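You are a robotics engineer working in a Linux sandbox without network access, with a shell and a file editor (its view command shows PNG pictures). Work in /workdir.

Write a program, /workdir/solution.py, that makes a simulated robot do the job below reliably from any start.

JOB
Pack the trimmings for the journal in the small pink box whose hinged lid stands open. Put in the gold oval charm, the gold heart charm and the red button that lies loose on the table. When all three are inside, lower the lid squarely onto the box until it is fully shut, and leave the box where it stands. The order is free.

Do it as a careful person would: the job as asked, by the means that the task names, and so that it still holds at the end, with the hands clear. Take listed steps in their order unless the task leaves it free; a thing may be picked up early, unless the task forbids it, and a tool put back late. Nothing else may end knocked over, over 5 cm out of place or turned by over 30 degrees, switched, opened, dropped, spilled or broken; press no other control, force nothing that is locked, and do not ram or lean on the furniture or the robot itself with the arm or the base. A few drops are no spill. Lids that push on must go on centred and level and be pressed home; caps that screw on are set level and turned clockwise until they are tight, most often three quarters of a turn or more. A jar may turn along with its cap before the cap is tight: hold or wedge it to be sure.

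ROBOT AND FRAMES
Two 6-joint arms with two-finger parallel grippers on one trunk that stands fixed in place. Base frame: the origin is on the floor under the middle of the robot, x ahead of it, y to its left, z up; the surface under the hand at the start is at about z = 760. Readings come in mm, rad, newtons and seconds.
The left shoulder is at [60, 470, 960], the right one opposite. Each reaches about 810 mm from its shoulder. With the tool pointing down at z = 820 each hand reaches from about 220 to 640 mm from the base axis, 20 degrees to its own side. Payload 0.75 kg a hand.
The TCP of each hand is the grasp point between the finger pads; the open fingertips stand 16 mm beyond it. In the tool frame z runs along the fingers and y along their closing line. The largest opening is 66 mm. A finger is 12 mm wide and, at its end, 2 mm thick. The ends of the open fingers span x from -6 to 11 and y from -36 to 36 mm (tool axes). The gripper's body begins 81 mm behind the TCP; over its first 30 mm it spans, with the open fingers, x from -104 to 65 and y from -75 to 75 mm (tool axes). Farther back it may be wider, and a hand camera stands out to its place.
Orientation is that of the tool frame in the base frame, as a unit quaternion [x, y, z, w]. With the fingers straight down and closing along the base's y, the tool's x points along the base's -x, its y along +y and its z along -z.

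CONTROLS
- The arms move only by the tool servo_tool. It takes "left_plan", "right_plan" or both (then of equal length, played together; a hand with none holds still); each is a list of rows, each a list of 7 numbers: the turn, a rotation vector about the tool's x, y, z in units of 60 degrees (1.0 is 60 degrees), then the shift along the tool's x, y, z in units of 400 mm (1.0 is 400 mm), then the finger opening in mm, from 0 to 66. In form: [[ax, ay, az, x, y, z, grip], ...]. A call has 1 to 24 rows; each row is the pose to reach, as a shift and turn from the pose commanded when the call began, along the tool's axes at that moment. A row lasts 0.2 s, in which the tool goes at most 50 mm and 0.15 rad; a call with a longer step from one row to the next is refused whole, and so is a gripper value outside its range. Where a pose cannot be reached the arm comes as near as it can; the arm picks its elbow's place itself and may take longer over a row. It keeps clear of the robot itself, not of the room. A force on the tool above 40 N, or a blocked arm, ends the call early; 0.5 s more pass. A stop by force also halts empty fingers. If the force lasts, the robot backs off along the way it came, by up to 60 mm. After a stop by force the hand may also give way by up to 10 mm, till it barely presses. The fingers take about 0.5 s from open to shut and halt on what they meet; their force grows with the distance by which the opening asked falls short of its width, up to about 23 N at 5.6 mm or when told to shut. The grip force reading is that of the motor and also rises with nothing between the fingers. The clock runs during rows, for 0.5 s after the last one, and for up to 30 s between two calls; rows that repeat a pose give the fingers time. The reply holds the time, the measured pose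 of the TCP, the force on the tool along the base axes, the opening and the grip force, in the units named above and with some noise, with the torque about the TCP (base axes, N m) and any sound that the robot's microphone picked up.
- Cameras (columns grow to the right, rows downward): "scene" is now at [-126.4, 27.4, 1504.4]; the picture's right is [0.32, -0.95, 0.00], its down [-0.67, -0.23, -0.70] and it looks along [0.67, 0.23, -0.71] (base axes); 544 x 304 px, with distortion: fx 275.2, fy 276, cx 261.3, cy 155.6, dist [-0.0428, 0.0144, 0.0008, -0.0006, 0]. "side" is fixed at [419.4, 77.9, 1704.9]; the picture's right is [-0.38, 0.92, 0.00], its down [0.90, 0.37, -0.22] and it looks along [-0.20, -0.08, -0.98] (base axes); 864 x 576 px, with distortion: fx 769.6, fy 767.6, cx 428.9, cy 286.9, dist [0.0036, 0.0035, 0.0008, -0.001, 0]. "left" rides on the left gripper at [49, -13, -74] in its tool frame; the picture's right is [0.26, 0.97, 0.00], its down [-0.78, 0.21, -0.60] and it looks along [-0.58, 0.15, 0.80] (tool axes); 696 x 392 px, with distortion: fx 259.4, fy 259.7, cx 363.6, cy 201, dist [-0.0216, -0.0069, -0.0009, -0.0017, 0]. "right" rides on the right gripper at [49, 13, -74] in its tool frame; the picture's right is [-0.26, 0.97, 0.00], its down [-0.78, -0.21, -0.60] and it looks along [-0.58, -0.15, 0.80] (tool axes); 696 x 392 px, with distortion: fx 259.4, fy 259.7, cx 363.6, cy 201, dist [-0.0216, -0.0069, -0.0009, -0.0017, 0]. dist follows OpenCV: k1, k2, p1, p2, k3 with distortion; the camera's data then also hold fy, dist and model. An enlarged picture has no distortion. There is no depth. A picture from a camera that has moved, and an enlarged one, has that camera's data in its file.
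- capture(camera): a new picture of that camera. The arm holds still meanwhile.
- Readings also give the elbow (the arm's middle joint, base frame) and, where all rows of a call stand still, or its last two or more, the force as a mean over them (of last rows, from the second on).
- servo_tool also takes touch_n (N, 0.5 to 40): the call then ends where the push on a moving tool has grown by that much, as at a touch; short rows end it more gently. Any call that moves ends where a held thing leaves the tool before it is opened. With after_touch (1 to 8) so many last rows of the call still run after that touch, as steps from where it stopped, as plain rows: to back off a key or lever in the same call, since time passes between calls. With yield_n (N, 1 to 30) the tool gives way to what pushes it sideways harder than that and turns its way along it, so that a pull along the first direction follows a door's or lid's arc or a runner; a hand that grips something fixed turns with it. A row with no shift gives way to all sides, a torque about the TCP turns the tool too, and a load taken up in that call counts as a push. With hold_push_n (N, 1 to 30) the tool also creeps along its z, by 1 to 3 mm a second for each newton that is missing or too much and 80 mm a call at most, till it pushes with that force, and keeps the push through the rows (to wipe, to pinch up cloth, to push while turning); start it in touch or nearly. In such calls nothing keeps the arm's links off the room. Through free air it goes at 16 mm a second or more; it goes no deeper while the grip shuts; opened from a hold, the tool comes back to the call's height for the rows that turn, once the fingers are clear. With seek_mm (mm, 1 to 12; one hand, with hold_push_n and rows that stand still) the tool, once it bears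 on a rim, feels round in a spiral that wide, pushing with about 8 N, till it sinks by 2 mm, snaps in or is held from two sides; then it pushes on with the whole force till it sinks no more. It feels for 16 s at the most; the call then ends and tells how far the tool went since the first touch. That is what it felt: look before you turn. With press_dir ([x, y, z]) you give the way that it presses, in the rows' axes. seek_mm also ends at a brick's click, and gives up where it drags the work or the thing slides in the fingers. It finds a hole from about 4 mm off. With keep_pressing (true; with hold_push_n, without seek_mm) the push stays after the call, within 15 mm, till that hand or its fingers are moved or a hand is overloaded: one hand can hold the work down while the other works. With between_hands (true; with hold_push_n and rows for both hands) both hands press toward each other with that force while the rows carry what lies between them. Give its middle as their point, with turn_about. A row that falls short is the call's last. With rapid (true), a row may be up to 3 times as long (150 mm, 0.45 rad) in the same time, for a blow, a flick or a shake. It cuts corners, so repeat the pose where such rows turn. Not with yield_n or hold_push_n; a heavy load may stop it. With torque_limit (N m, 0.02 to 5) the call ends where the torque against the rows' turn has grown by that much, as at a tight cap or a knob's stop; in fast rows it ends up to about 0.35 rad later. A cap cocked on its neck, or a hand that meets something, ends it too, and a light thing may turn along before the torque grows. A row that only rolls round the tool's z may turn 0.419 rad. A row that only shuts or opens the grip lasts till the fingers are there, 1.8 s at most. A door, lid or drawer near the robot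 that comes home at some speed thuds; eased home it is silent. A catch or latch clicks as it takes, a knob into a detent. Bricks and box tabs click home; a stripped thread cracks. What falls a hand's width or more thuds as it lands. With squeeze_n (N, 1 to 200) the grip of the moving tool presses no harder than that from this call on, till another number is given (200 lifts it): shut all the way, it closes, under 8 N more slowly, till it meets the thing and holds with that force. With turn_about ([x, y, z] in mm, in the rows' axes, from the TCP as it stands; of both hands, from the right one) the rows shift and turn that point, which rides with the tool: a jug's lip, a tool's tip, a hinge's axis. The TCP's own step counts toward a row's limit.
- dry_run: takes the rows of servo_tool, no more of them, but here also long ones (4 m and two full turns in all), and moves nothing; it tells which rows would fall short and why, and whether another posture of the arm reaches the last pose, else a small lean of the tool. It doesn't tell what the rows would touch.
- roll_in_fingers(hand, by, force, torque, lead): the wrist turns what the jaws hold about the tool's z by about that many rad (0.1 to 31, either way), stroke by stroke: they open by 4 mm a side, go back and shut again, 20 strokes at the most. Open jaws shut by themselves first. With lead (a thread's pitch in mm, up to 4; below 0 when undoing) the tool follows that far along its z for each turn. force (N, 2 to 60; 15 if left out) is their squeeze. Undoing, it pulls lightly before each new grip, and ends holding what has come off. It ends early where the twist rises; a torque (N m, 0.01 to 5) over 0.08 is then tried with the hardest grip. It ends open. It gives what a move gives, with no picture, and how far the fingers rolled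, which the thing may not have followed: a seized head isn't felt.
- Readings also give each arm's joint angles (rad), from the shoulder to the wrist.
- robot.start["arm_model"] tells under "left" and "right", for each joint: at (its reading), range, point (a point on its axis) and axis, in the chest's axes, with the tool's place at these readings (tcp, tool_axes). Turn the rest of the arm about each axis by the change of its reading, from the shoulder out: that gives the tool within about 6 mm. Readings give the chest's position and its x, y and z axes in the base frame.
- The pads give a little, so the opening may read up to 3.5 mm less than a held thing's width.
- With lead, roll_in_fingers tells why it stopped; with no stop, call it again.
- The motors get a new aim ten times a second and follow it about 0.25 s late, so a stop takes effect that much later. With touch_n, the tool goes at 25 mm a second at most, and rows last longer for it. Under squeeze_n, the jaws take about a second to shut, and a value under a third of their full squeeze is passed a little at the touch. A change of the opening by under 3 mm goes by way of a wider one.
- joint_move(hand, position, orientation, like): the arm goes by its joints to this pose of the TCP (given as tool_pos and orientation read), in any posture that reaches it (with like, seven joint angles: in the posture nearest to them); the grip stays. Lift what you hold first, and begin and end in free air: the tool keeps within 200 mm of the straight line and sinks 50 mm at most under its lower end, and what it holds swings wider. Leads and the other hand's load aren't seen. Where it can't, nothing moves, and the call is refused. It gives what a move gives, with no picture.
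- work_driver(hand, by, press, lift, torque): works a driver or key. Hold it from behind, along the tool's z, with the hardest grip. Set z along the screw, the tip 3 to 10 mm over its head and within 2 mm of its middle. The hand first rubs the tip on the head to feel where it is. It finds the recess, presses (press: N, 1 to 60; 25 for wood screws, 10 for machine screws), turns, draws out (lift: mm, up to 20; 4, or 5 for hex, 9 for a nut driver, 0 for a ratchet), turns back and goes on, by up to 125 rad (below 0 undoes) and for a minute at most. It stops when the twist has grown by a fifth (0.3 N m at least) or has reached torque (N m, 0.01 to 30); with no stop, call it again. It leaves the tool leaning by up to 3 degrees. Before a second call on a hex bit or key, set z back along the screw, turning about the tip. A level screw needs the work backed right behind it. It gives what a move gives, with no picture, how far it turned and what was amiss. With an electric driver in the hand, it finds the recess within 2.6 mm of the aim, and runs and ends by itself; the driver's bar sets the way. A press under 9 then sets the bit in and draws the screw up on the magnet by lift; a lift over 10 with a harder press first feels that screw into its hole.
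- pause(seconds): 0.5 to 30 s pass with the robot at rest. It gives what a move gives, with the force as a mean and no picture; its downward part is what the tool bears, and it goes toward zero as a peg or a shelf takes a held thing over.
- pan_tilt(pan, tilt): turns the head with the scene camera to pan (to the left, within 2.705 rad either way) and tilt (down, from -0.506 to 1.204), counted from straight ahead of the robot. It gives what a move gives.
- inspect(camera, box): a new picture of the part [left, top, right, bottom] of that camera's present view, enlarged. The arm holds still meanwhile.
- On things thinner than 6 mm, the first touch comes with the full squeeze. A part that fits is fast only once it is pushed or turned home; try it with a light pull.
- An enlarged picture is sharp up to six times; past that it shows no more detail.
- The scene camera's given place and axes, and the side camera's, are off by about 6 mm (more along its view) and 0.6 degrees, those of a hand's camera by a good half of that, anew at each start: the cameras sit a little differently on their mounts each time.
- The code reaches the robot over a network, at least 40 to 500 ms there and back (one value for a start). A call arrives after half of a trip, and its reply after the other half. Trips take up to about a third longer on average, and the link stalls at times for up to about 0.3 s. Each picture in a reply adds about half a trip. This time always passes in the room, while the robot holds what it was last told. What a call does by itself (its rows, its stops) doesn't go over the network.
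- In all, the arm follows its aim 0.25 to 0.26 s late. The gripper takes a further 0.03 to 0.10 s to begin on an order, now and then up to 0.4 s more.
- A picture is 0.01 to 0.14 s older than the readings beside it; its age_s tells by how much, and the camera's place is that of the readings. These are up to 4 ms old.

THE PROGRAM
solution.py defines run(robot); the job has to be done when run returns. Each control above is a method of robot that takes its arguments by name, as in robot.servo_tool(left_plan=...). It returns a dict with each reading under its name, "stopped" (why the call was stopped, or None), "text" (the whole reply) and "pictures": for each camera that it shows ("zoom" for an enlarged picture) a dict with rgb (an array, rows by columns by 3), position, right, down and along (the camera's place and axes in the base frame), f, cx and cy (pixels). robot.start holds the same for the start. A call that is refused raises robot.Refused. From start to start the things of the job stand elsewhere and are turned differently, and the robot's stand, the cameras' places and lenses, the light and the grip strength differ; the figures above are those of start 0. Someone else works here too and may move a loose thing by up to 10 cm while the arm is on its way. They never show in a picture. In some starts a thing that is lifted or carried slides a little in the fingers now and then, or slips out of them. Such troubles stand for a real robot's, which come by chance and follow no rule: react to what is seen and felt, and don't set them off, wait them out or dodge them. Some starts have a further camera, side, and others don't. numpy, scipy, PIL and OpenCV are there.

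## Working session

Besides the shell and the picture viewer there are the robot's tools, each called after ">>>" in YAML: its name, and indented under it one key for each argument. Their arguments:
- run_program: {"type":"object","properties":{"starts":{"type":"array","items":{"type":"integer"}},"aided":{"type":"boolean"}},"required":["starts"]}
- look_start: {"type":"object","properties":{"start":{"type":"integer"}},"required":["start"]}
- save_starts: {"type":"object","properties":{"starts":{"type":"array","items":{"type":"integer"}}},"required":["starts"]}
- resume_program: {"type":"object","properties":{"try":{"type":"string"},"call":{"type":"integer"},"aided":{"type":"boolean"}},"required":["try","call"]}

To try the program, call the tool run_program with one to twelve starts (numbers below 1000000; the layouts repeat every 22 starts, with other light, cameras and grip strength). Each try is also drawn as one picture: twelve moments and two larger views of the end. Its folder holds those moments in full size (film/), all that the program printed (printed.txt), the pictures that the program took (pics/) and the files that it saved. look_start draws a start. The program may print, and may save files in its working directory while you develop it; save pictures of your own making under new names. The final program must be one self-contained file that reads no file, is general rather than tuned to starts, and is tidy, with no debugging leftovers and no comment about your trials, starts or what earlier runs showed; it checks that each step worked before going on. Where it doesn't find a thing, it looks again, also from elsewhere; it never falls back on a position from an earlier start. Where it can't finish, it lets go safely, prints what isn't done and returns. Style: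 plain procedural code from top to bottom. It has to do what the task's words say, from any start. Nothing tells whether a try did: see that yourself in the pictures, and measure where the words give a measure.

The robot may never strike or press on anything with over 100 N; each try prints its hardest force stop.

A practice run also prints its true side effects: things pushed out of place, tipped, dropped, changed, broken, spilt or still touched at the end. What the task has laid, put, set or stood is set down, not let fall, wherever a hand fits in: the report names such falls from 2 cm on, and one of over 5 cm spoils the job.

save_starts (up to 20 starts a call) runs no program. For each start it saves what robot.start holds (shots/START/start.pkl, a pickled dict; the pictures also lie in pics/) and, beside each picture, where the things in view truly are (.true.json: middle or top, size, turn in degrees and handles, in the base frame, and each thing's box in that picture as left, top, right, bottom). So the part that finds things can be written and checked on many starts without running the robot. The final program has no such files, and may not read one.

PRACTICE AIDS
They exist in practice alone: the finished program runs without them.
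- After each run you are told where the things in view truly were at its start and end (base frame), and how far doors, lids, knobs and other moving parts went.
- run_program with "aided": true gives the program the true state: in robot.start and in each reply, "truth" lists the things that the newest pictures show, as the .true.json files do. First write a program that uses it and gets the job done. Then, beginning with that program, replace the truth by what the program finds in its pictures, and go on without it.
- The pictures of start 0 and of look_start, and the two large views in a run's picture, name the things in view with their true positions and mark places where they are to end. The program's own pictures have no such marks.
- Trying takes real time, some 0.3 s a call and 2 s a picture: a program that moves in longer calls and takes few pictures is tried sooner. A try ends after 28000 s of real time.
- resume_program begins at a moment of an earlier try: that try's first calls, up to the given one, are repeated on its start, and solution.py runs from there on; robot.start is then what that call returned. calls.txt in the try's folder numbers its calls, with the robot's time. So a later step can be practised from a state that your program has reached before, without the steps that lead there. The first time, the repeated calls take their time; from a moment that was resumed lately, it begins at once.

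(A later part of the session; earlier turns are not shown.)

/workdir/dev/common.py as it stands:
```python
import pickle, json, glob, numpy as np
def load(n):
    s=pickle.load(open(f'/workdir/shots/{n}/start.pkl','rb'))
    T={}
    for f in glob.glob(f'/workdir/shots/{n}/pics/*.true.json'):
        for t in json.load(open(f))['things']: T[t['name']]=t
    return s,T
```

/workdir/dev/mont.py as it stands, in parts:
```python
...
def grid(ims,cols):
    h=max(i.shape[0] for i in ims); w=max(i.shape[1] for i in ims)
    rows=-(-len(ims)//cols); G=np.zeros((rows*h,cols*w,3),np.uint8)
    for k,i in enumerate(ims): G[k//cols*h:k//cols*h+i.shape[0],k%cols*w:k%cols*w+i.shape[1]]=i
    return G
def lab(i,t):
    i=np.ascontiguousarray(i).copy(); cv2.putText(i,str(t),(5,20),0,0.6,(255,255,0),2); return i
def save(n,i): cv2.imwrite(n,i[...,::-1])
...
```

View /workdir/dev/m.png

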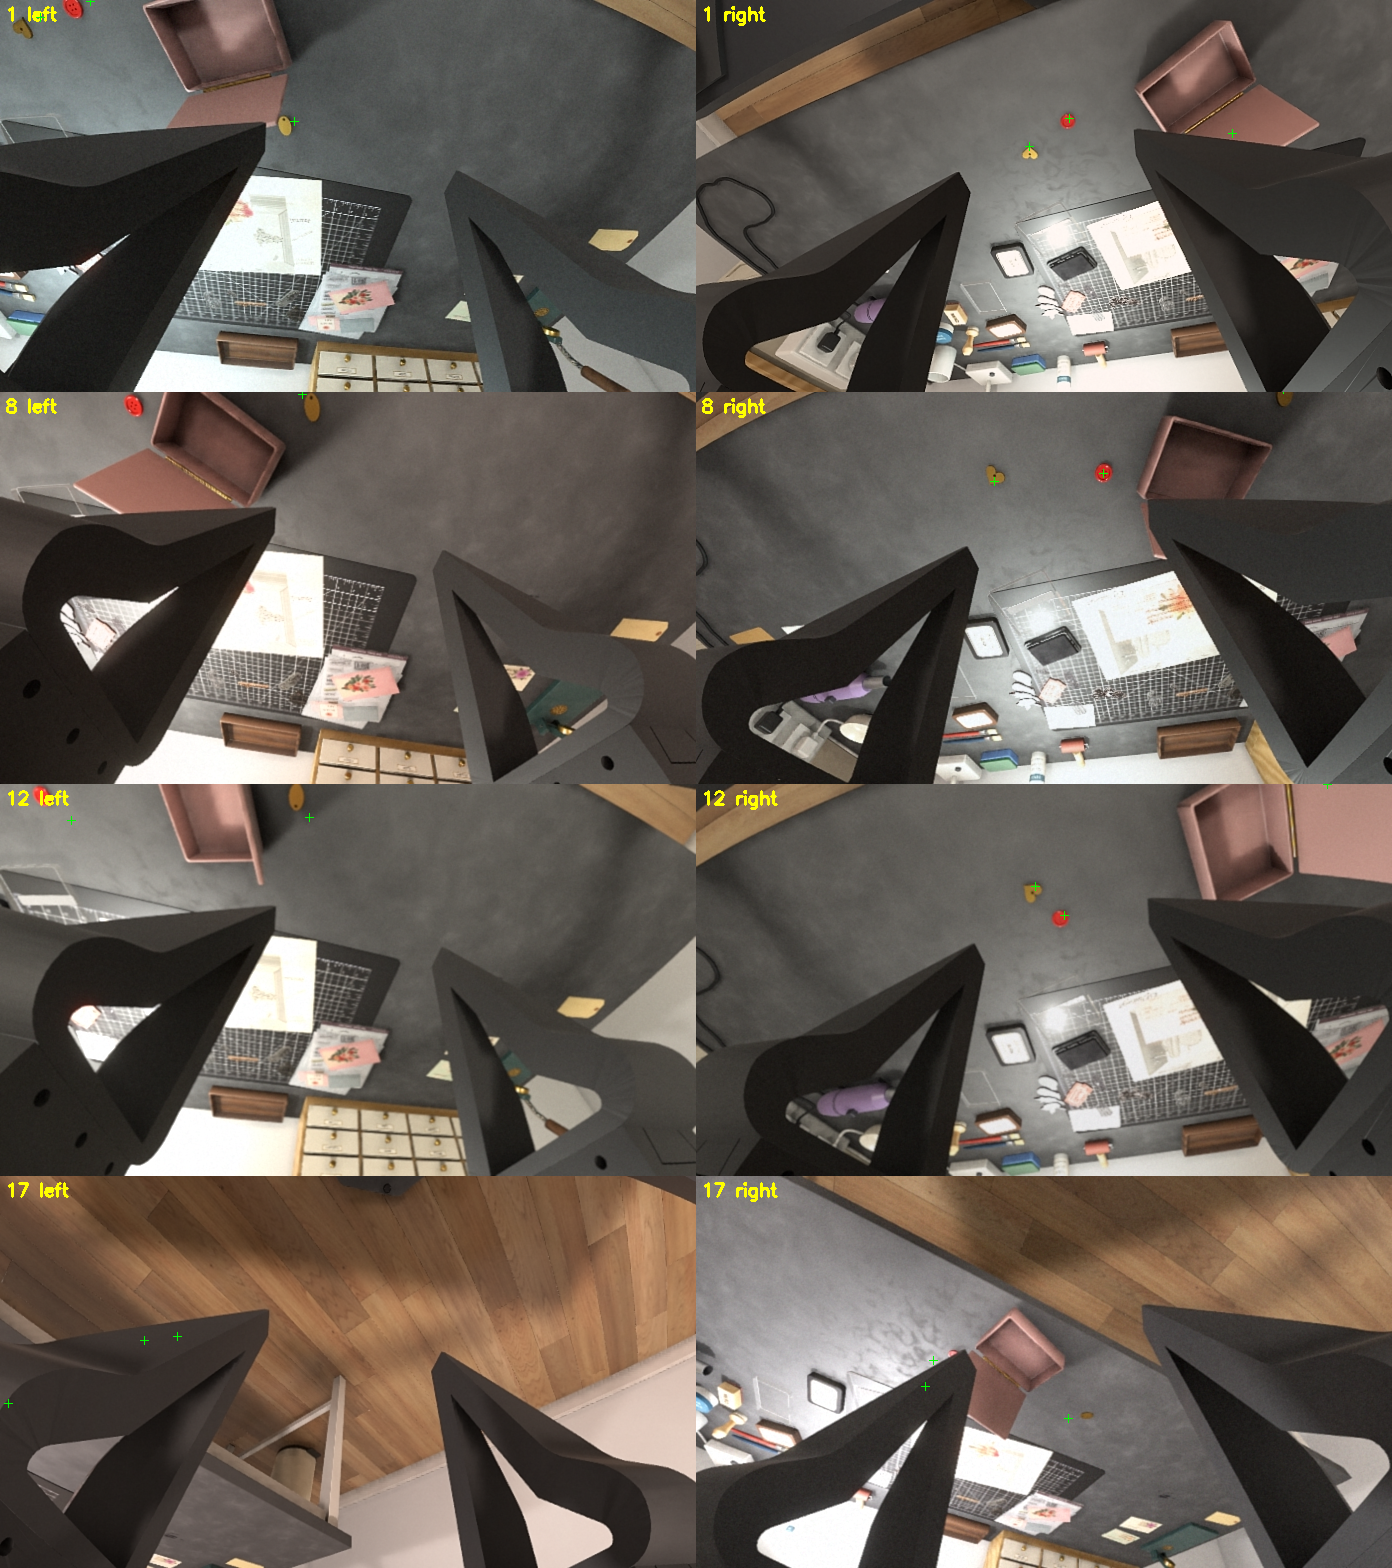

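```bash
cd /workdir; cat > dev/probe_lib.py <<'E'
import numpy as np, cv2, pickle, time
from scipy.spatial.transform import Rotation as Rot
LOG=[]
CMD={}
LAST={}
def note(tag,r):
    LAST.update({k:v for k,v in r.items() if k!='pictures'})
    LOG.append((tag,r,{h:(c[0].copy(),c[1].copy(),c[2]) for h,c in CMD.items()}))
    return r
def dump(): pickle.dump(LOG,open('log.pkl','wb'))
def init(robot):
    s=robot.start
    for h in ('left','right'):
        CMD[h]=[np.array(s[h+'_tool_pos'],float),Rot.from_quat(s[h+'_orientation']).as_matrix(),s[h+'_grip_width']]
    note('start',s)
    return {t['name']:t for t in s.get('truth',[])} if isinstance(s.get('truth',[]),list) else s['truth']
def down(yaw): return Rot.from_euler('z',yaw,degrees=True).as_matrix()@np.diag([-1.,1,-1])
def show(tag,h,r):
    p=np.array(r[h+'_tool_pos']);R=Rot.from_quat(r[h+'_orientation']).as_matrix()
    print(tag,'t',r['t'],'pos',p,'err',(p-CMD[h][0]).round(1),np.degrees(Rot.from_matrix(R@CMD[h][1].T).as_rotvec()).round(2),'F',r[h+'_force'],r[h+'_torque'],'g',r[h+'_grip_width'],r[h+'_finger_force'],r['stopped'],list(r.get('pictures',{})))
def move(robot,h,p=None,R=None,g=None,step=40,hold=0,tag='move',**kw):
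    p0,R0,g0=CMD[h]
    p=p0 if p is None else np.array(p,float); R=R0 if R is None else R; g=g0 if g is None else g
    rv=Rot.from_matrix(R0.T@R).as_rotvec(); d=R0.T@(p-p0)
    n=int(max(1,np.ceil(np.linalg.norm(d)/step),np.ceil(np.linalg.norm(rv)/0.14)))
    rows=[list(rv*k/n/np.radians(60))+list(d*k/n/400)+[g] for k in range(1,n+1)]
    rows+=[rows[-1]]*hold
    r=robot.servo_tool(**{h+'_plan':[[float(x) for x in w] for w in rows]},**kw)
    CMD[h]=[p,R,g]
    note(tag,r); show(tag,h,r)
    return r
def proj(p,X):
    X=np.atleast_2d(X)-p['position']
    x=X@p['right']/(X@p['along']); y=X@p['down']/(X@p['along'])
    k1,k2,p1,p2,k3=p.get('dist',[0]*5)
    r2=x*x+y*y; d=1+k1*r2+k2*r2*r2
    return np.c_[p['cx']+p['f']*(x*d+2*p1*x*y+p2*(r2+2*x*x)),p['cy']+p.get('fy',p['f'])*(y*d+p1*(r2+2*y*y)+2*p2*x*y)]
E
cat > dev/p1.py <<'E'
def run(robot):
    try: run2(robot)
    finally: dump()
def run2(robot):
    T=init(robot)
    print(type(robot.start['truth']), [a for a in dir(robot) if not a.startswith('_')])
    b=np.array(T['box of brass charms']['centre']); it=np.array(T['button']['centre'])
    sc=robot.start['pictures']['scene']
    u,v=proj(sc,b)[0]
    t0=time.time()
    r=note('zoom',robot.inspect(camera='scene',box=[int(u-90),int(v-60),int(u+90),int(v+60)]))
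    print(time.time()-t0,r['text'],{k:(v if k!='rgb' else v.shape) for k,v in r['pictures']['zoom'].items()},list(r))
    r=note('zoom',robot.inspect(camera='scene',box=[int(u-35),int(v-35),int(u+35),int(v+35)]))
    print(r['text'],{k:(v if k!='rgb' else v.shape) for k,v in r['pictures']['zoom'].items()})
    r=robot.dry_run(right_plan=[[0,0,0,-1.5,0,0.5,40]]); print(r['text'],list(r))
    t0=time.time()
    r=move(robot,'left',[300,400,1000]); print(time.time()-t0,r['text'],list(r))
    h='right'
    r=move(robot,h,[it[0],it[1],900],down(-90))
    note('cap',robot.capture(camera=h))
    show('pause',h,note('pause',robot.pause(seconds=1)))
    r=move(robot,h,[it[0],it[1],830],g=40,hold=2)
    note('cap',robot.capture(camera=h))
    r=move(robot,h,[it[0],it[1],800],g=40,hold=2)
    note('cap',robot.capture(camera=h))
    for z in range(794,760,-3):
        r=move(robot,h,[it[0],it[1],z],g=40,hold=2)
    print(r['text'])
    note('cap',robot.capture(camera=h))
    u,v=proj(sc,it+[0,0,50])[0]
    r=note('zoom',robot.inspect(camera='scene',box=[int(u-45),int(v-45),int(u+45),int(v+45)]))
    r=move(robot,h,[it[0],it[1],772],g=40)
    r=move(robot,h,g=0);print(r['text'])
    note('cap',robot.capture(camera=h))
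    r=move(robot,h,[it[0],it[1],850]);print(r['text'])
    note('cap',robot.capture(camera=h))
    r=note('zoom',robot.inspect(camera=h,box=[300,100,440,200]))
    print(r['truth'])
E
cat dev/probe_lib.py dev/p1.py > solution.py
```

```text
(no output)
```

>>> run_program:
  starts: [0]
  aided: true

```text
start 0: the program ran to its end; ended at 29 s after 31 calls; force stops 0; side effects: button is still touched; picture: runs/003_start0/film.png
truly, at the start (base frame, mm): oval charm middle [373.0, 187.0, 761.0], turned -171.0 degrees; box of brass charms middle [414.0, -7.0, 778.0], turned 68.0 degrees; heart charm middle [461.0, -195.0, 761.0], turned 48.0 degrees; button middle [404.0, -151.0, 762.0], turned 116.0 degrees; lid of the box of brass charms middle [359.0, 16.0, 842.0], turned to 105.0 degrees (shut 0.0, open 105.0); square acrylic block middle [552.0, -172.0, 770.0], turned -77.0 degrees; long lettering stamp middle [552.0, -172.0, 764.0], turned 103.0 degrees; ink pad lid middle [614.0, -278.0, 766.0], turned -4.0 degrees; pink ledger card middle [616.0, 33.0, 763.0], turned -82.0 degrees; black ink pad middle [659.0, -159.0, 771.0], turned -74.0 degrees; scrap paper sheet middle [656.0, 72.0, 763.0], its own corners [[522.0, 219.0, 763.0], [565.0, -104.0, 763.0], [789.0, -74.0, 763.0], [746.0, 249.0, 763.0]], 100% lying open; small monogram stamp middle [728.0, -199.0, 764.0], turned -106.0 degrees; grey pear stamp middle [740.0, -245.0, 765.0], turned -90.0 degrees
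truly, at the end (base frame, mm): oval charm middle [373.0, 187.0, 761.0], turned -171.0 degrees; box of brass charms middle [414.0, -7.0, 778.0], turned 68.0 degrees; heart charm middle [461.0, -195.0, 761.0], turned 48.0 degrees; button middle [399.0, -158.0, 820.0], turned 116.0 degrees; lid of the box of brass charms middle [359.0, 16.0, 842.0], turned to 105.0 degrees (shut 0.0, open 105.0); square acrylic block middle [552.0, -172.0, 770.0], turned -77.0 degrees; long lettering stamp middle [552.0, -172.0, 764.0], turned 103.0 degrees; ink pad lid middle [614.0, -278.0, 766.0], turned -4.0 degrees; black ink pad middle [659.0, -159.0, 771.0], turned -74.0 degrees; pink ledger card middle [616.0, 33.0, 763.0], turned -82.0 degrees; small monogram stamp middle [728.0, -199.0, 764.0], turned -106.0 degrees; scrap paper sheet middle [656.0, 72.0, 763.0], its own corners [[522.0, 219.0, 763.0], [565.0, -104.0, 763.0], [789.0, -74.0, 763.0], [746.0, 249.0, 763.0]], 100% lying open; grey pear stamp middle [740.0, -245.0, 765.0], turned -90.0 degrees; postcard lettering stamp middle [771.0, -147.0, 764.0], turned -165.0 degrees; grey key stamp middle [776.0, -256.0, 764.0], turned -90.0 degrees; pink label stamp middle [797.0, -196.0, 765.0], turned 147.0 degrees
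truly, parts that move: lid of the box of brass charms turns from 0 (shut) to 105 (open) degrees: 105 at the start, 105 to 105 on the way, 105 at the end
], 'size': [18.0, 28.0, 3.0], 'yaw': -171.0, 'tilt': 0, 'foot_top_z': [760.0, 763.0]}, {'name': 'box of brass charms', 'centre': [414.0, -7.0, 778.0], 'size': [120.0, 85.0, 36.0], 'yaw': 68.0, 'tilt': 0, 'foot_top_z': [760.0, 796.0]}, {'name': 'heart charm', 'centre': [461.0, -195.0, 761.0], 'size': [26.0, 23.0, 3.0], 'yaw': 48.0, 'tilt': 0, 'foot_top_z': [760.0, 763.0]}, {'name': 'button', 'centre': [399.0, -158.0, 820.0], 'size': [22.0, 21.0, 4.0], 'yaw': 116.0, 'tilt': 3, 'foot_top_z': [818.0, 822.0]}, {'name': 'lid of the box of brass charms', 'centre': [359.0, 16.0, 842.0], 'moves': 'turns', 'axis': [-0.38, -0.93, 0.0], 'pivot': [373.0, 10.0, 796.0], 'now': 105.0, 'shut_open': [0.0, 105.0]}, {'name': 'square acrylic block', 'centre': [552.0, -172.0, 770.0], 'size': [102.0, 102.0, 10.0], 'yaw': -77.0, 'tilt': 0, 'foot_top_z': [765.0, 775.0]}, {'name': 'long lettering stamp', 'centre': [552.0, -172.0, 764.0], 'size': [88.0, 15.0, 3.0], 'yaw': 103.0, 'tilt': 180, 'foot_top_z': [762.0, 765.0]}, {'name': 'ink pad lid', 'centre': [614.0, -278.0, 766.0], 'size': [92.0, 69.0, 13.0], 'yaw': -4.0, 'tilt': 0, 'foot_top_z': [760.0, 773.0]}, {'name': 'black ink pad', 'centre': [659.0, -159.0, 771.0], 'size': [92.0, 69.0, 17.0], 'yaw': -74.0, 'tilt': 0, 'foot_top_z': [762.0, 779.0]}, {'name': 'pink ledger card', 'centre': [616.0, 33.0, 763.0], 'size': [166.0, 103.0, 0.0], 'yaw': -82.0, 'tilt': 0, 'foot_top_z': [763.0, 763.0]}, {'name': 'small monogram stamp', 'centre': [728.0, -199.0, 764.0], 'size': [33.0, 22.0, 3.0], 'yaw': -106.0, 'tilt': 0, 'foot_top_z': [762.0, 765.0]}, {'name': 'scrap paper sheet', 'centre': [656.0, 72.0,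 763.0], 'corners': [[789.0, -74.0, 763.0], [746.0, 249.0, 763.0], [522.0, 219.0, 763.0], [565.0, -104.0, 763.0]], 'top_z': 764.0, 'own_corners': [[522.0, 219.0, 763.0], [565.0, -104.0, 763.0], [789.0, -74.0, 763.0], [746.0, 249.0, 763.0]], 'lies_open': 1.0}, {'name': 'grey pear stamp', 'centre': [740.0, -245.0, 765.0], 'size': [38.0, 49.0, 5.0], 'yaw': -90.0, 'tilt': 174, 'foot_top_z': [760.0, 769.0]}, {'name': 'postcard lettering stamp', 'centre': [771.0, -147.0, 764.0], 'size': [68.0, 21.0, 3.0], 'yaw': -165.0, 'tilt': 0, 'foot_top_z': [762.0, 765.0]}, {'name': 'grey key stamp', 'centre': [776.0, -256.0, 764.0], 'size': [46.0, 49.0, 5.0], 'yaw': -90.0, 'tilt': 176, 'foot_top_z': [760.0, 768.0]}, {'name': 'pink label stamp', 'centre': [797.0, -196.0, 765.0], 'size': [84.0, 46.0, 5.0], 'yaw': 147.0, 'tilt': 0, 'foot_top_z': [762.0, 768.0]}]
```

```bash
cd /workdir/runs/003_start0; ls . pics film; cut -c1-420 printed.txt; cat calls.txt | head
```

```text
.:
calls.txt
film
film.png
log.pkl
pics
printed.txt
solution.py

film:
00_0s.png
01_0s.png
02_6s.png
03_6s.png
04_12s.png
05_12s.png
06_18s.png
07_18s.png
08_24s.png
09_24s.png
10_29s.png
11_29s.png

pics:
000_left.json
000_left.png
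000_right.json
000_right.png
000_scene.json
000_scene.png
000_side.json
000_side.png
001_zoom.json
001_zoom.png
002_zoom.json
002_zoom.png
007_right.json
007_right.png
010_right.json
010_right.png
012_right.json
012_right.png
028_right.json
028_right.png
029_zoom.json
029_zoom.png
032_right.json
032_right.png
034_right.json
034_right.png
035_zoom.json
035_zoom.png
<class 'list'> ['Refused', 'start']
0.7545356750488281 2.52 times; it has an f, cx and cy of its own {'position': array([-126.4,   27.4, 1504.4]), 'right': array([ 0.3215, -0.9469,  0.    ]), 'down': array([-0.6735, -0.2287, -0.7029]), 'along': array([ 0.6656,  0.226 , -0.7113]), 'f': 694.6, 'cx': 105.2, 'cy': 29.7, 'age_s': 0.043, 'rgb': (307, 544, 3)} ['stopped', 'text', '2.52 times; it has an f, cx and cy of its own', 'truth', 'pictures']
4.36 times; it has an f, cx and cy of its own {'position': array([-126.4,   27.4, 1504.4]), 'right': array([ 0.3215, -0.9469,  0.    ]), 'down': array([-0.6735, -0.2287, -0.7029]), 'along': array([ 0.6656,  0.226 , -0.7113]), 'f': 1198.6, 'cx': -12.1, 'cy': -58.3, 'age_s': 0.036, 'rgb': (307, 544, 3)}
right hand would fall short: row 1 (row 1: the arm is stretched; short by 432.0 mm and 0.0 rad; no clear posture reaches the last pose from here) ['stopped', 'text', 'right hand would fall short', 'truth', 'pictures']
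move t 2.7 pos [302.6 397.7 997.8] err [ 2.6 -2.3 -2.2] [-0.23  0.12 -0.11] F [13.2, -4.2, 1.8] [-0.07, -0.44, 0.0] g 66.0 0.0 None []
1.9243550300598145 t: 2.7
left_tool_pos: [302.6, 397.7, 997.8]
left_orientation: [0.002, 1.0, 0.003, -0.005]
left_force: [13.2, -4.2, 1.8]
left_torque: [-0.07, -0.44, 0.0]
left_grip_width: 66.0
left_finger_force: 0.0
left_joint angles: [0.29, -0.318, 0.0, 2.11, -0.002, 1.361, 0.286]
left_elbow: [23.9, 480.9, 1264.0]
right_tool_pos: [370.0, -194.5, 1019.9]
right_orientation: [-0.001, 1.0, -0.004, -0.004]
right_force: [1.2, 1.0, 1.4]
right_torque: [0.08, -0.13, 0.03]
right_grip_width: 66.0
right_finger_force: 0.0
right_joint angles: [0.726, 0.201, 0.0, 1.445, 0.0, 1.508, 0.724]
right_elbow: [148.1, -392.1, 1242.0]
left joints allow a turn about the tool's z of: [3.316, -2.793]
chest position: [0.0, -0.1, 960.2]
chest axes: [[1.0, 0.0, 0.0], [0.0, 1.0, 0.0], [0.0, 0.0, 1.0]]
head pan, tilt: [0.328, 0.791] ['stopped', 'text', 't', 'left_tool_pos', 'left_orientation', 'left_force', 'left_torque', 'left_grip_width', 'left_finger_force', 'left_joint angles', 'left_elbow', 'right_tool_pos', 'right_orientation', 'right_force', 'right_torque', 'right_grip_width', 'right_finger_force', 'right_joint angles', 'right_elbow', "left joints allow a turn about the tool's z of", 'chest position', 'chest
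move t 5.7 pos [ 403.2 -152.9  903.4] err [-0.8 -1.9  3.4] [0.08 0.08 0.08] F [-13.4, -11.7, -0.1] [-0.21, 0.32, -0.01] g 66.0 0.1 None []
pause t 7.5 pos [ 403.5 -152.4  903.2] err [-0.5 -1.4  3.2] [ 0.08  0.08 -0.  ] F [-10.5, -12.0, 1.0] [-0.21, 0.31, 0.02] g 66.0 0.1 None []
move t 8.9 pos [ 407.3 -149.5  837.3] err [3.3 1.5 7.3] [ 0.49 -0.65 -0.  ] F [2.5, 1.8, 5.9] [-0.24, 0.34, 0.0] g 40.0 0.1 None []
move t 10.3 pos [ 407.3 -148.9  807.9] err [3.3 2.1 7.9] [ 0.49 -0.65 -0.  ] F [2.9, 2.3, 6.0] [-0.27, 0.39, -0.04] g 40.0 0.0 None []
move t 11.7 pos [ 407.4 -148.8  801.6] err [3.4 2.2 7.6] [ 0.57 -0.73 -0.  ] F [1.8, 2.3, 6.8] [-0.23, 0.38, -0.05] g 40.0 0.1 None []
move t 12.9 pos [ 407.5 -148.9  798.9] err [3.5 2.1 7.9] [ 0.57 -0.73 -0.  ] F [1.9, 2.3, 6.3] [-0.25, 0.33, -0.06] g 40.0 0.0 None []
move t 14.1 pos [ 407.5 -148.6  795.7] err [3.5 2.4 7.7] [ 0.49 -0.65 -0.  ] F [2.5, 3.3, 5.7] [-0.24, 0.33, -0.02] g 40.0 0.1 None []
move t 15.3 pos [ 407.6 -148.8  791.8] err [3.6 2.2 6.8] [ 0.49 -0.65 -0.  ] F [1.9, 1.6, 5.2] [-0.22, 0.38, -0.05] g 40.0 0.3 None []
move t 16.5 pos [ 407.7 -148.7  789.2] err [3.7 2.3 7.2] [ 0.57 -0.73 -0.  ] F [2.9, 0.5, 5.3] [-0.27, 0.34, -0.03] g 40.0 0.1 None []
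move t 17.8 pos [ 407.7 -148.9  786.1] err [3.7 2.1 7.1] [ 0.49 -0.65 -0.  ] F [1.3, 1.1, 5.4] [-0.24, 0.37, -0.05] g 40.0 0.0 None []
move t 19.0 pos [ 407.5 -148.8  783.2] err [3.5 2.2 7.2] [ 0.49 -0.65 -0.  ] F [1.4, 2.1, 5.1] [-0.22, 0.34, -0.01] g 40.0 0.1 None []
move t 20.2 pos [ 407.1 -149.1  779.4] err [3.1 1.9 6.4] [ 0.32 -0.49 -0.  ] F [-0.7, -1.3, 5.7] [-0.25, 0.37, -0.03] g 40.0 0.1 None []
move t 21.4 pos [ 407.2 -148.9  776.7] err [3.2 2.1 6.7] [ 0.32 -0.49 -0.  ] F [-0.7, -0.8, 4.8] [-0.26, 0.33, -0.02] g 40.0 0.0 None []
move t 22.6 pos [ 407.5 -148.8  776.4] err [3.5 2.2 9.4] [ 0.41 -0.57 -0.  ] F [-1.6, -1.6, 10.7] [-0.25, 0.54, -0.02] g 40.2 0.4 None []
move t 23.9 pos [ 407.8 -148.8  776.2] err [ 3.8  2.2 12.2] [ 0.49 -0.65 -0.  ] F [-3.2, -3.3, 15.5] [-0.34, 0.74, 0.01] g 40.8 1.9 None []
move t 25.1 pos [ 408.1 -148.8  776.2] err [ 4.1  2.2 15.2] [ 0.49 -0.65 -0.  ] F [-2.1, -4.1, 20.4] [-0.38, 0.97, 0.06] g 41.2 2.9 None []
t: 25.1
left_tool_pos: [299.8, 400.6, 998.3]
left_orientation: [-0.001, 1.0, 0.002, -0.006]
left_force: [4.1, -2.4, -1.4]
left_mean force: [4.06, -1.6, -0.88]
left_torque: [0.01, -0.09, 0.01]
left_grip_width: 66.0
left_finger_force: 0.1
left_joint angles: [0.281, -0.328, 0.0, 2.119, 0.0, 1.365, 0.283]
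left_elbow: [20.9, 480.9, 1262.8]
right_tool_pos: [408.1, -148.8, 776.2]
right_orientation: [0.707, 0.707, 0.007, 0.001]
right_force: [-2.1, -4.1, 20.4]
right_mean force: [-1.81, -3.04, 19.59]
right_torque: [-0.38, 0.97, 0.06]
right_grip_width: 41.2
right_finger_force: 2.9
right_joint angles: [0.745, 0.668, 0.0, 1.557, -0.002, 0.901, 2.316]
right_elbow: [230.9, -311.9, 1158.9]
right joints allow a turn about the tool's z of: [0.698, -5.236]
chest position: [-0.3, -0.1, 960.2]
chest axes: [[1.0, 0.0, 0.0004], [0.0, 1.0, 0.0001], [-0.0004, -0.0001, 1.0]]
head pan, tilt: [0.328, 0.791]
move t 26.2 pos [ 407.5 -148.8  776.3] err [3.5 2.2 4.3] [ 0.41 -0.57 -0.  ] F [2.8, 2.9, 6.0] [0.18, -0.11, 0.12] g 40.2 0.7 None []
move t 27.3 pos [ 406.  -148.7  776.3] err [2.  2.3 4.3] [ 0.32 -0.32  0.08] F [2.3, 2.8, 4.7] [0.04, 0.2, -0.02] g 20.5 22.8 None []
t: 27.3
left_tool_pos: [299.7, 400.6, 998.4]
left_orientation: [-0.001, 1.0, 0.002, -0.006]
left_force: [4.5, -1.6, -0.7]
left_mean force: [4.16, -1.72, -1.44]
left_torque: [0.06, -0.11, 0.02]
left_grip_width: 66.0
left_finger_force: 0.0
left_joint angles: [0.281, -0.328, 0.0, 2.119, 0.0, 1.365, 0.283]
left_elbow: [20.9, 480.9, 1262.8]
right_tool_pos: [406.0, -148.7, 776.3]
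right_orientation: [0.707, 0.708, 0.004, 0.0]
right_force: [2.3, 2.8, 4.7]
right_mean force: [1.92, 2.4, 4.72]
right_torque: [0.04, 0.2, -0.02]
right_grip_width: 20.5
right_finger_force: 22.8
right_joint angles: [0.749, 0.667, 0.0, 1.559, -0.002, 0.906, 2.318]
right_elbow: [230.0, -312.0, 1159.2]
right joints allow a turn about the tool's z of: [0.698, -5.236]
chest position: [-0.1, -0.1, 960.2]
chest axes: [[1.0, 0.0, 0.0001], [0.0, 1.0, 0.0], [-0.0001, 0.0, 1.0]]
head pan, tilt: [0.328, 0.791]
move t 28.5 pos [ 399.2 -155.6  833.9] err [ -4.8  -4.6 -16.1] [-1.38  1.05  0.16] F [-2.2, -1.7, -9.5] [0.31, -0.2, -0.05] g 20.5 23.1 None []
t: 28.5
left_tool_pos: [299.7, 400.6, 998.5]
left_orientation: [-0.001, 1.0, 0.002, -0.006]
left_force: [4.2, -1.5, -0.2]
left_torque: [0.01, -0.09, 0.04]
left_grip_width: 66.0
left_finger_force: 0.0
left_joint angles: [0.281, -0.33, 0.0, 2.119, 0.0, 1.365, 0.283]
left_elbow: [20.9, 480.9, 1262.8]
right_tool_pos: [399.2, -155.6, 833.9]
right_orientation: [0.706, 0.708, -0.015, 0.002]
right_force: [-2.2, -1.7, -9.5]
right_torque: [0.31, -0.2, -0.05]
right_grip_width: 20.5
right_finger_force: 23.1
right_joint angles: [0.749, 0.555, 0.0, 1.539, -0.003, 1.077, 2.32]
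right_elbow: [213.0, -328.1, 1183.8]
right joints allow a turn about the tool's z of: [0.698, -5.236]
chest position: [0.0, -0.1, 960.2]
chest axes: [[1.0, 0.0, 0.0], [0.0, 1.0, 0.0], [0.0, 0.0, 1.0]]
head pan, tilt: [0.328, 0.791]
[{'name': 'oval charm', 'centre': [373.0, 187.0, 761.0], 'size': [18.0, 28.0, 3.0], 'yaw': -171.0, 'tilt': 0, 'foot_top_z': [760.0, 763.0]}, {'name': 'box of brass charms', 'centre': [414.0, -7.0, 778.0], 'size': [120.0, 85.0, 36.0], 'yaw': 68.0, 'tilt': 0, 'foot_top_z': [760.0, 796.0]}, {'name': 'heart charm', 'centre': [461.0, -195.0, 761.0], 'size': [26.0, 23.0, 3.0], 'yaw': 48.0, 'tilt': 0, 'foot_top_z': [760.0, 
1 0.1 s inspect
2 0.3 s inspect
3 0.5 s dry_run
4 2.7 s servo_tool
5 5.7 s servo_tool
6 5.8 s capture
7 7.5 s pause
8 8.9 s servo_tool
9 9.0 s capture
10 10.3 s servo_tool
```

View /workdir/runs/003_start0/film.png

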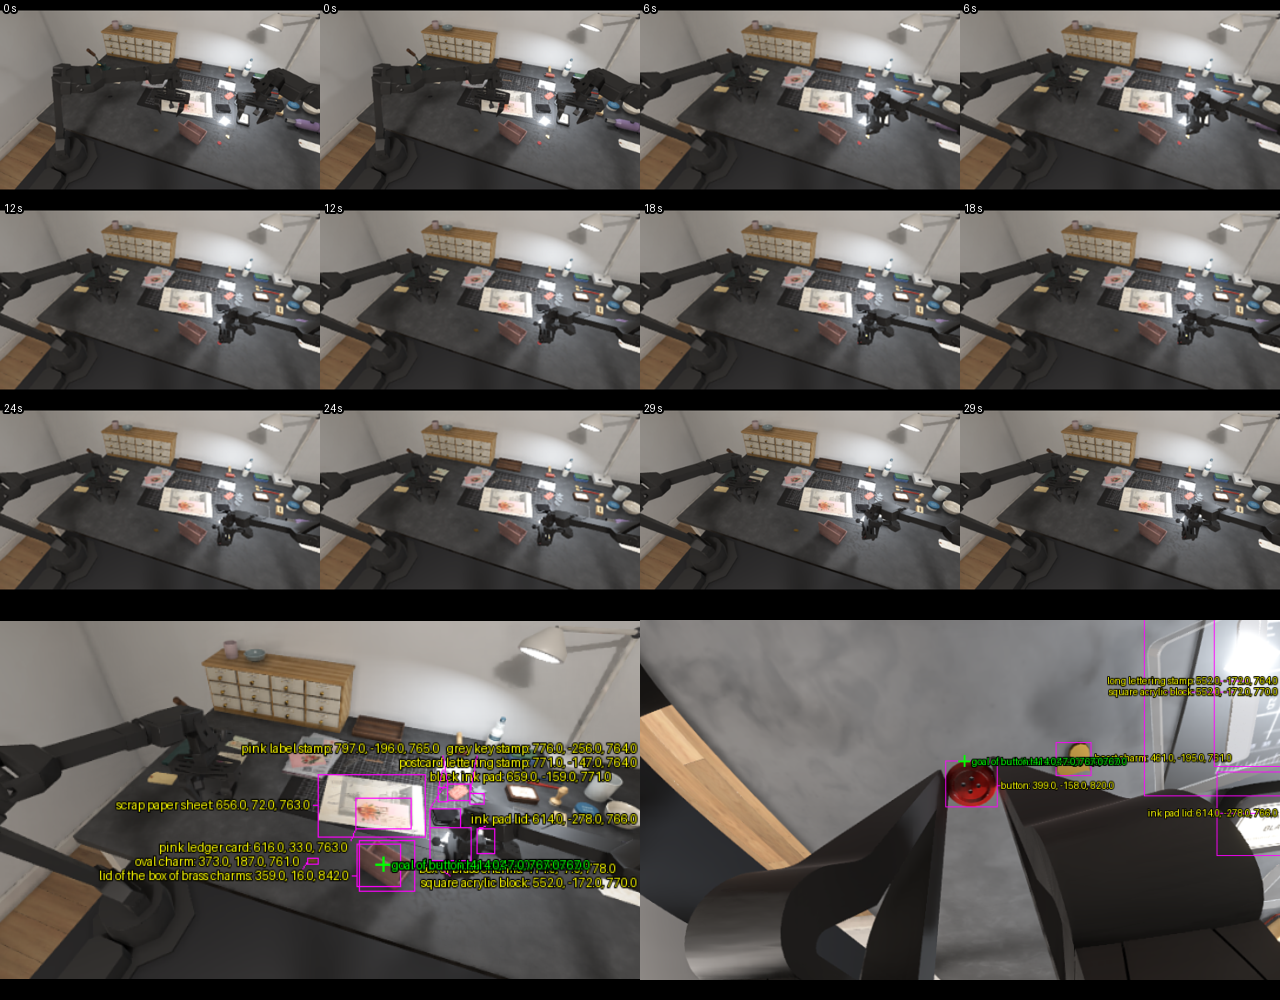

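```bash
cd /workdir; cat > dev/mp.py <<'E'
import sys,glob,cv2,os; sys.path.insert(0,'/workdir/dev')
from mont import grid,lab,save
d=sys.argv[1]; cols=int(sys.argv[2]); sc=float(sys.argv[3]); pats=sys.argv[4:]
fs=sorted(set(f for p in pats for f in glob.glob(f'/workdir/runs/{d}*/pics/{p}.png')))
ims=[lab(cv2.resize(cv2.imread(f)[...,::-1],None,fx=sc,fy=sc,interpolation=cv2.INTER_AREA if sc<1 else cv2.INTER_CUBIC),os.path.basename(f)[:-4]) for f in fs]
save('/workdir/dev/m.png',grid(ims,cols)); print(len(fs))
E
python3 dev/mp.py 003 3 0.9 '00[1-9]*' '0[1-9]*'
```

```text
10
```

View /workdir/dev/m.png

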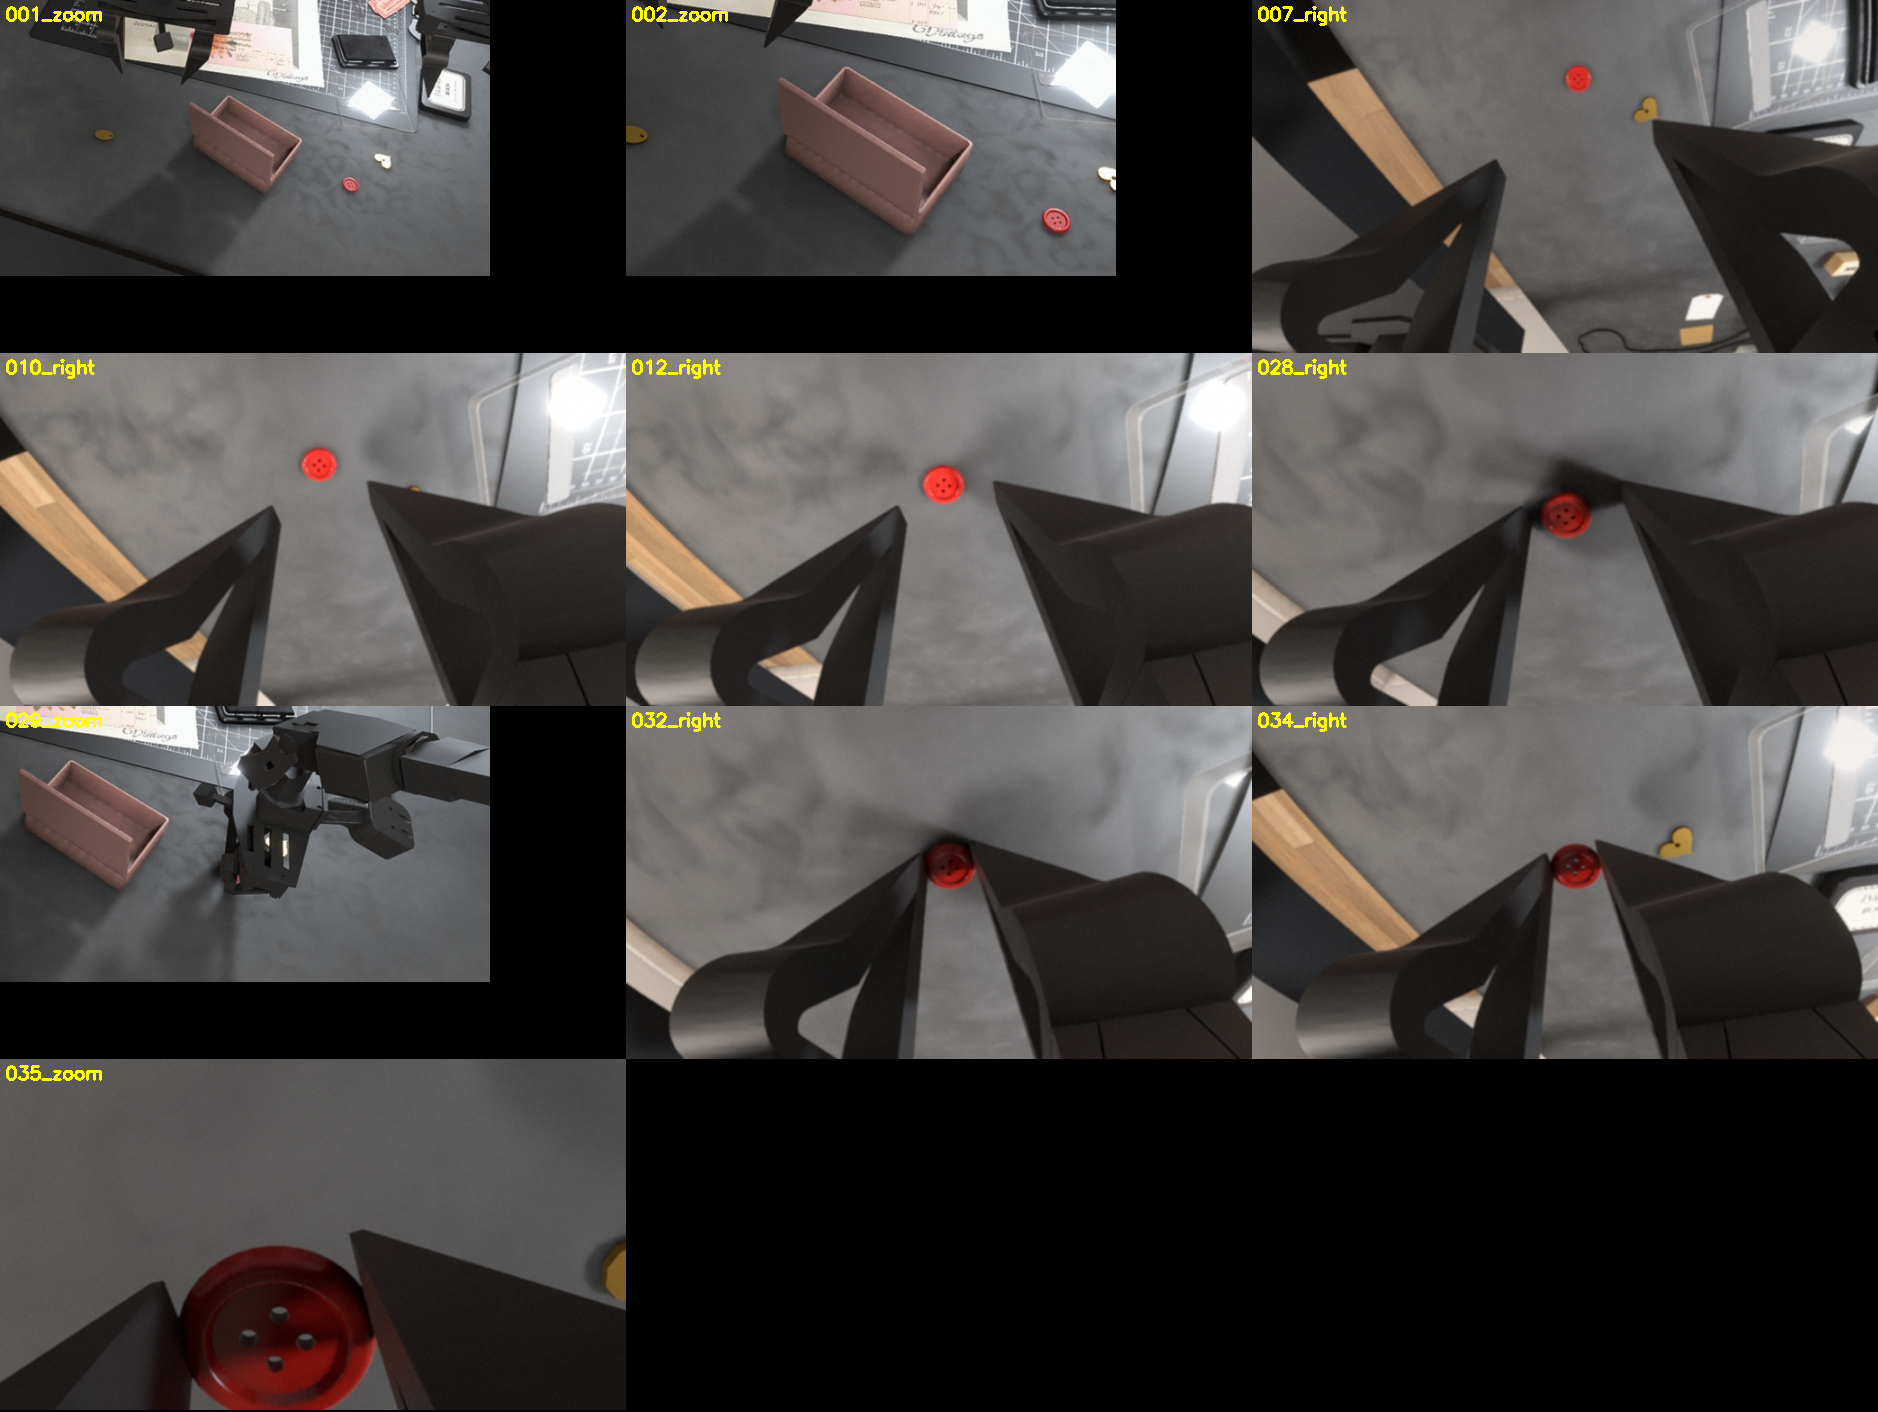

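```bash
cd /workdir; cat > dev/p2.py <<'E'
def run(robot):
    try: run2(robot)
    finally: dump()
def lid(r):
    T={t['name']:t for t in r['truth']}
    if 'lid of the box of brass charms' in T: print('   lid',T['lid of the box of brass charms']['now'],T['lid of the box of brass charms']['centre'],T['box of brass charms']['centre'],T['box of brass charms']['yaw'],[l for l in r['text'].split('\n') if 'sound' in l or 'hear' in l])
def run2(robot):
    T=init(robot)
    B=T['box of brass charms'];b=np.array(B['centre']);yaw=np.radians(B['yaw'])
    ex=np.array([np.cos(yaw),np.sin(yaw),0]);ey=np.array([-np.sin(yaw),np.cos(yaw),0]);ez=np.array([0,0,1.])
    move(robot,'left',[300,400,1000]);move(robot,'right',[300,-400,1000])
    def zooms():
        for c,w in (('scene',25),('side',70)):
            u,v=proj(robot.start['pictures'][c],b+[0,0,35])[0]
            r=note('zoom',robot.inspect(camera=c,box=[int(u-w),int(v-w),int(u+w),int(v+w)]))
        return r
    zooms()
    for h,sg in (('left',1),('right',-1)):
        for (dx,dy,z,yw) in [(60,60,960,0),(90,0,930,0),(40,-50,930,-45),(0,-70,930,-90),(-50,-40,930,-135),(-70,40,930,-180),(-70,140,860,-180),(0,-30,980,-90),(60,150,860,0),(60,150,810,0),(20,150,810,45),(0,170,810,80),(0,250,860,80),(0,80,940,80),(130,100,880,40)]:
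            if CMD[h][0][2]<920 and z>920 and abs(dy)<100: move(robot,h,[*CMD[h][0][:2],960])
            if CMD[h][0][2]>920 and z<920: move(robot,h,[b[0]+dx,b[1]+sg*dy,950],down(sg*yw))
            move(robot,h,[b[0]+dx,b[1]+sg*dy,z],down(sg*yw),hold=2)
            note('cap',robot.capture(camera=h))
        move(robot,h,[*CMD[h][0][:2],980])
        move(robot,h,[300,400*sg,1000],down(0))
    h='left' if ey[1]>0 else 'right'
    piv=b+44.5*ey;piv[2]=796
    yw=(B['yaw']+90)%180-90
    def at(a,r,off): 
        a=np.radians(a); d=-ey*np.cos(a)+ez*np.sin(a); n=ey*np.sin(a)+ez*np.cos(a)
        return piv+d*r+n*off+ez*(16-5)
    move(robot,h,at(105,75,35)+[0,0,80],down(yw),g=0)
    move(robot,h,at(105,75,35))
    for a in range(105,-1,-7):
        r=move(robot,h,at(a,72,8));lid(r)
        if a in (70,35): lid(zooms())
    print(r['text'])
    move(robot,h,CMD[h][0]+[0,0,120])
    lid(note('cap',robot.capture(camera=h)))
    move(robot,h,[300,400*(1 if h=='left' else -1),1000],down(0))
    lid(zooms())
E
cat dev/probe_lib.py dev/p2.py > solution.py
```

```text
(no output)
```

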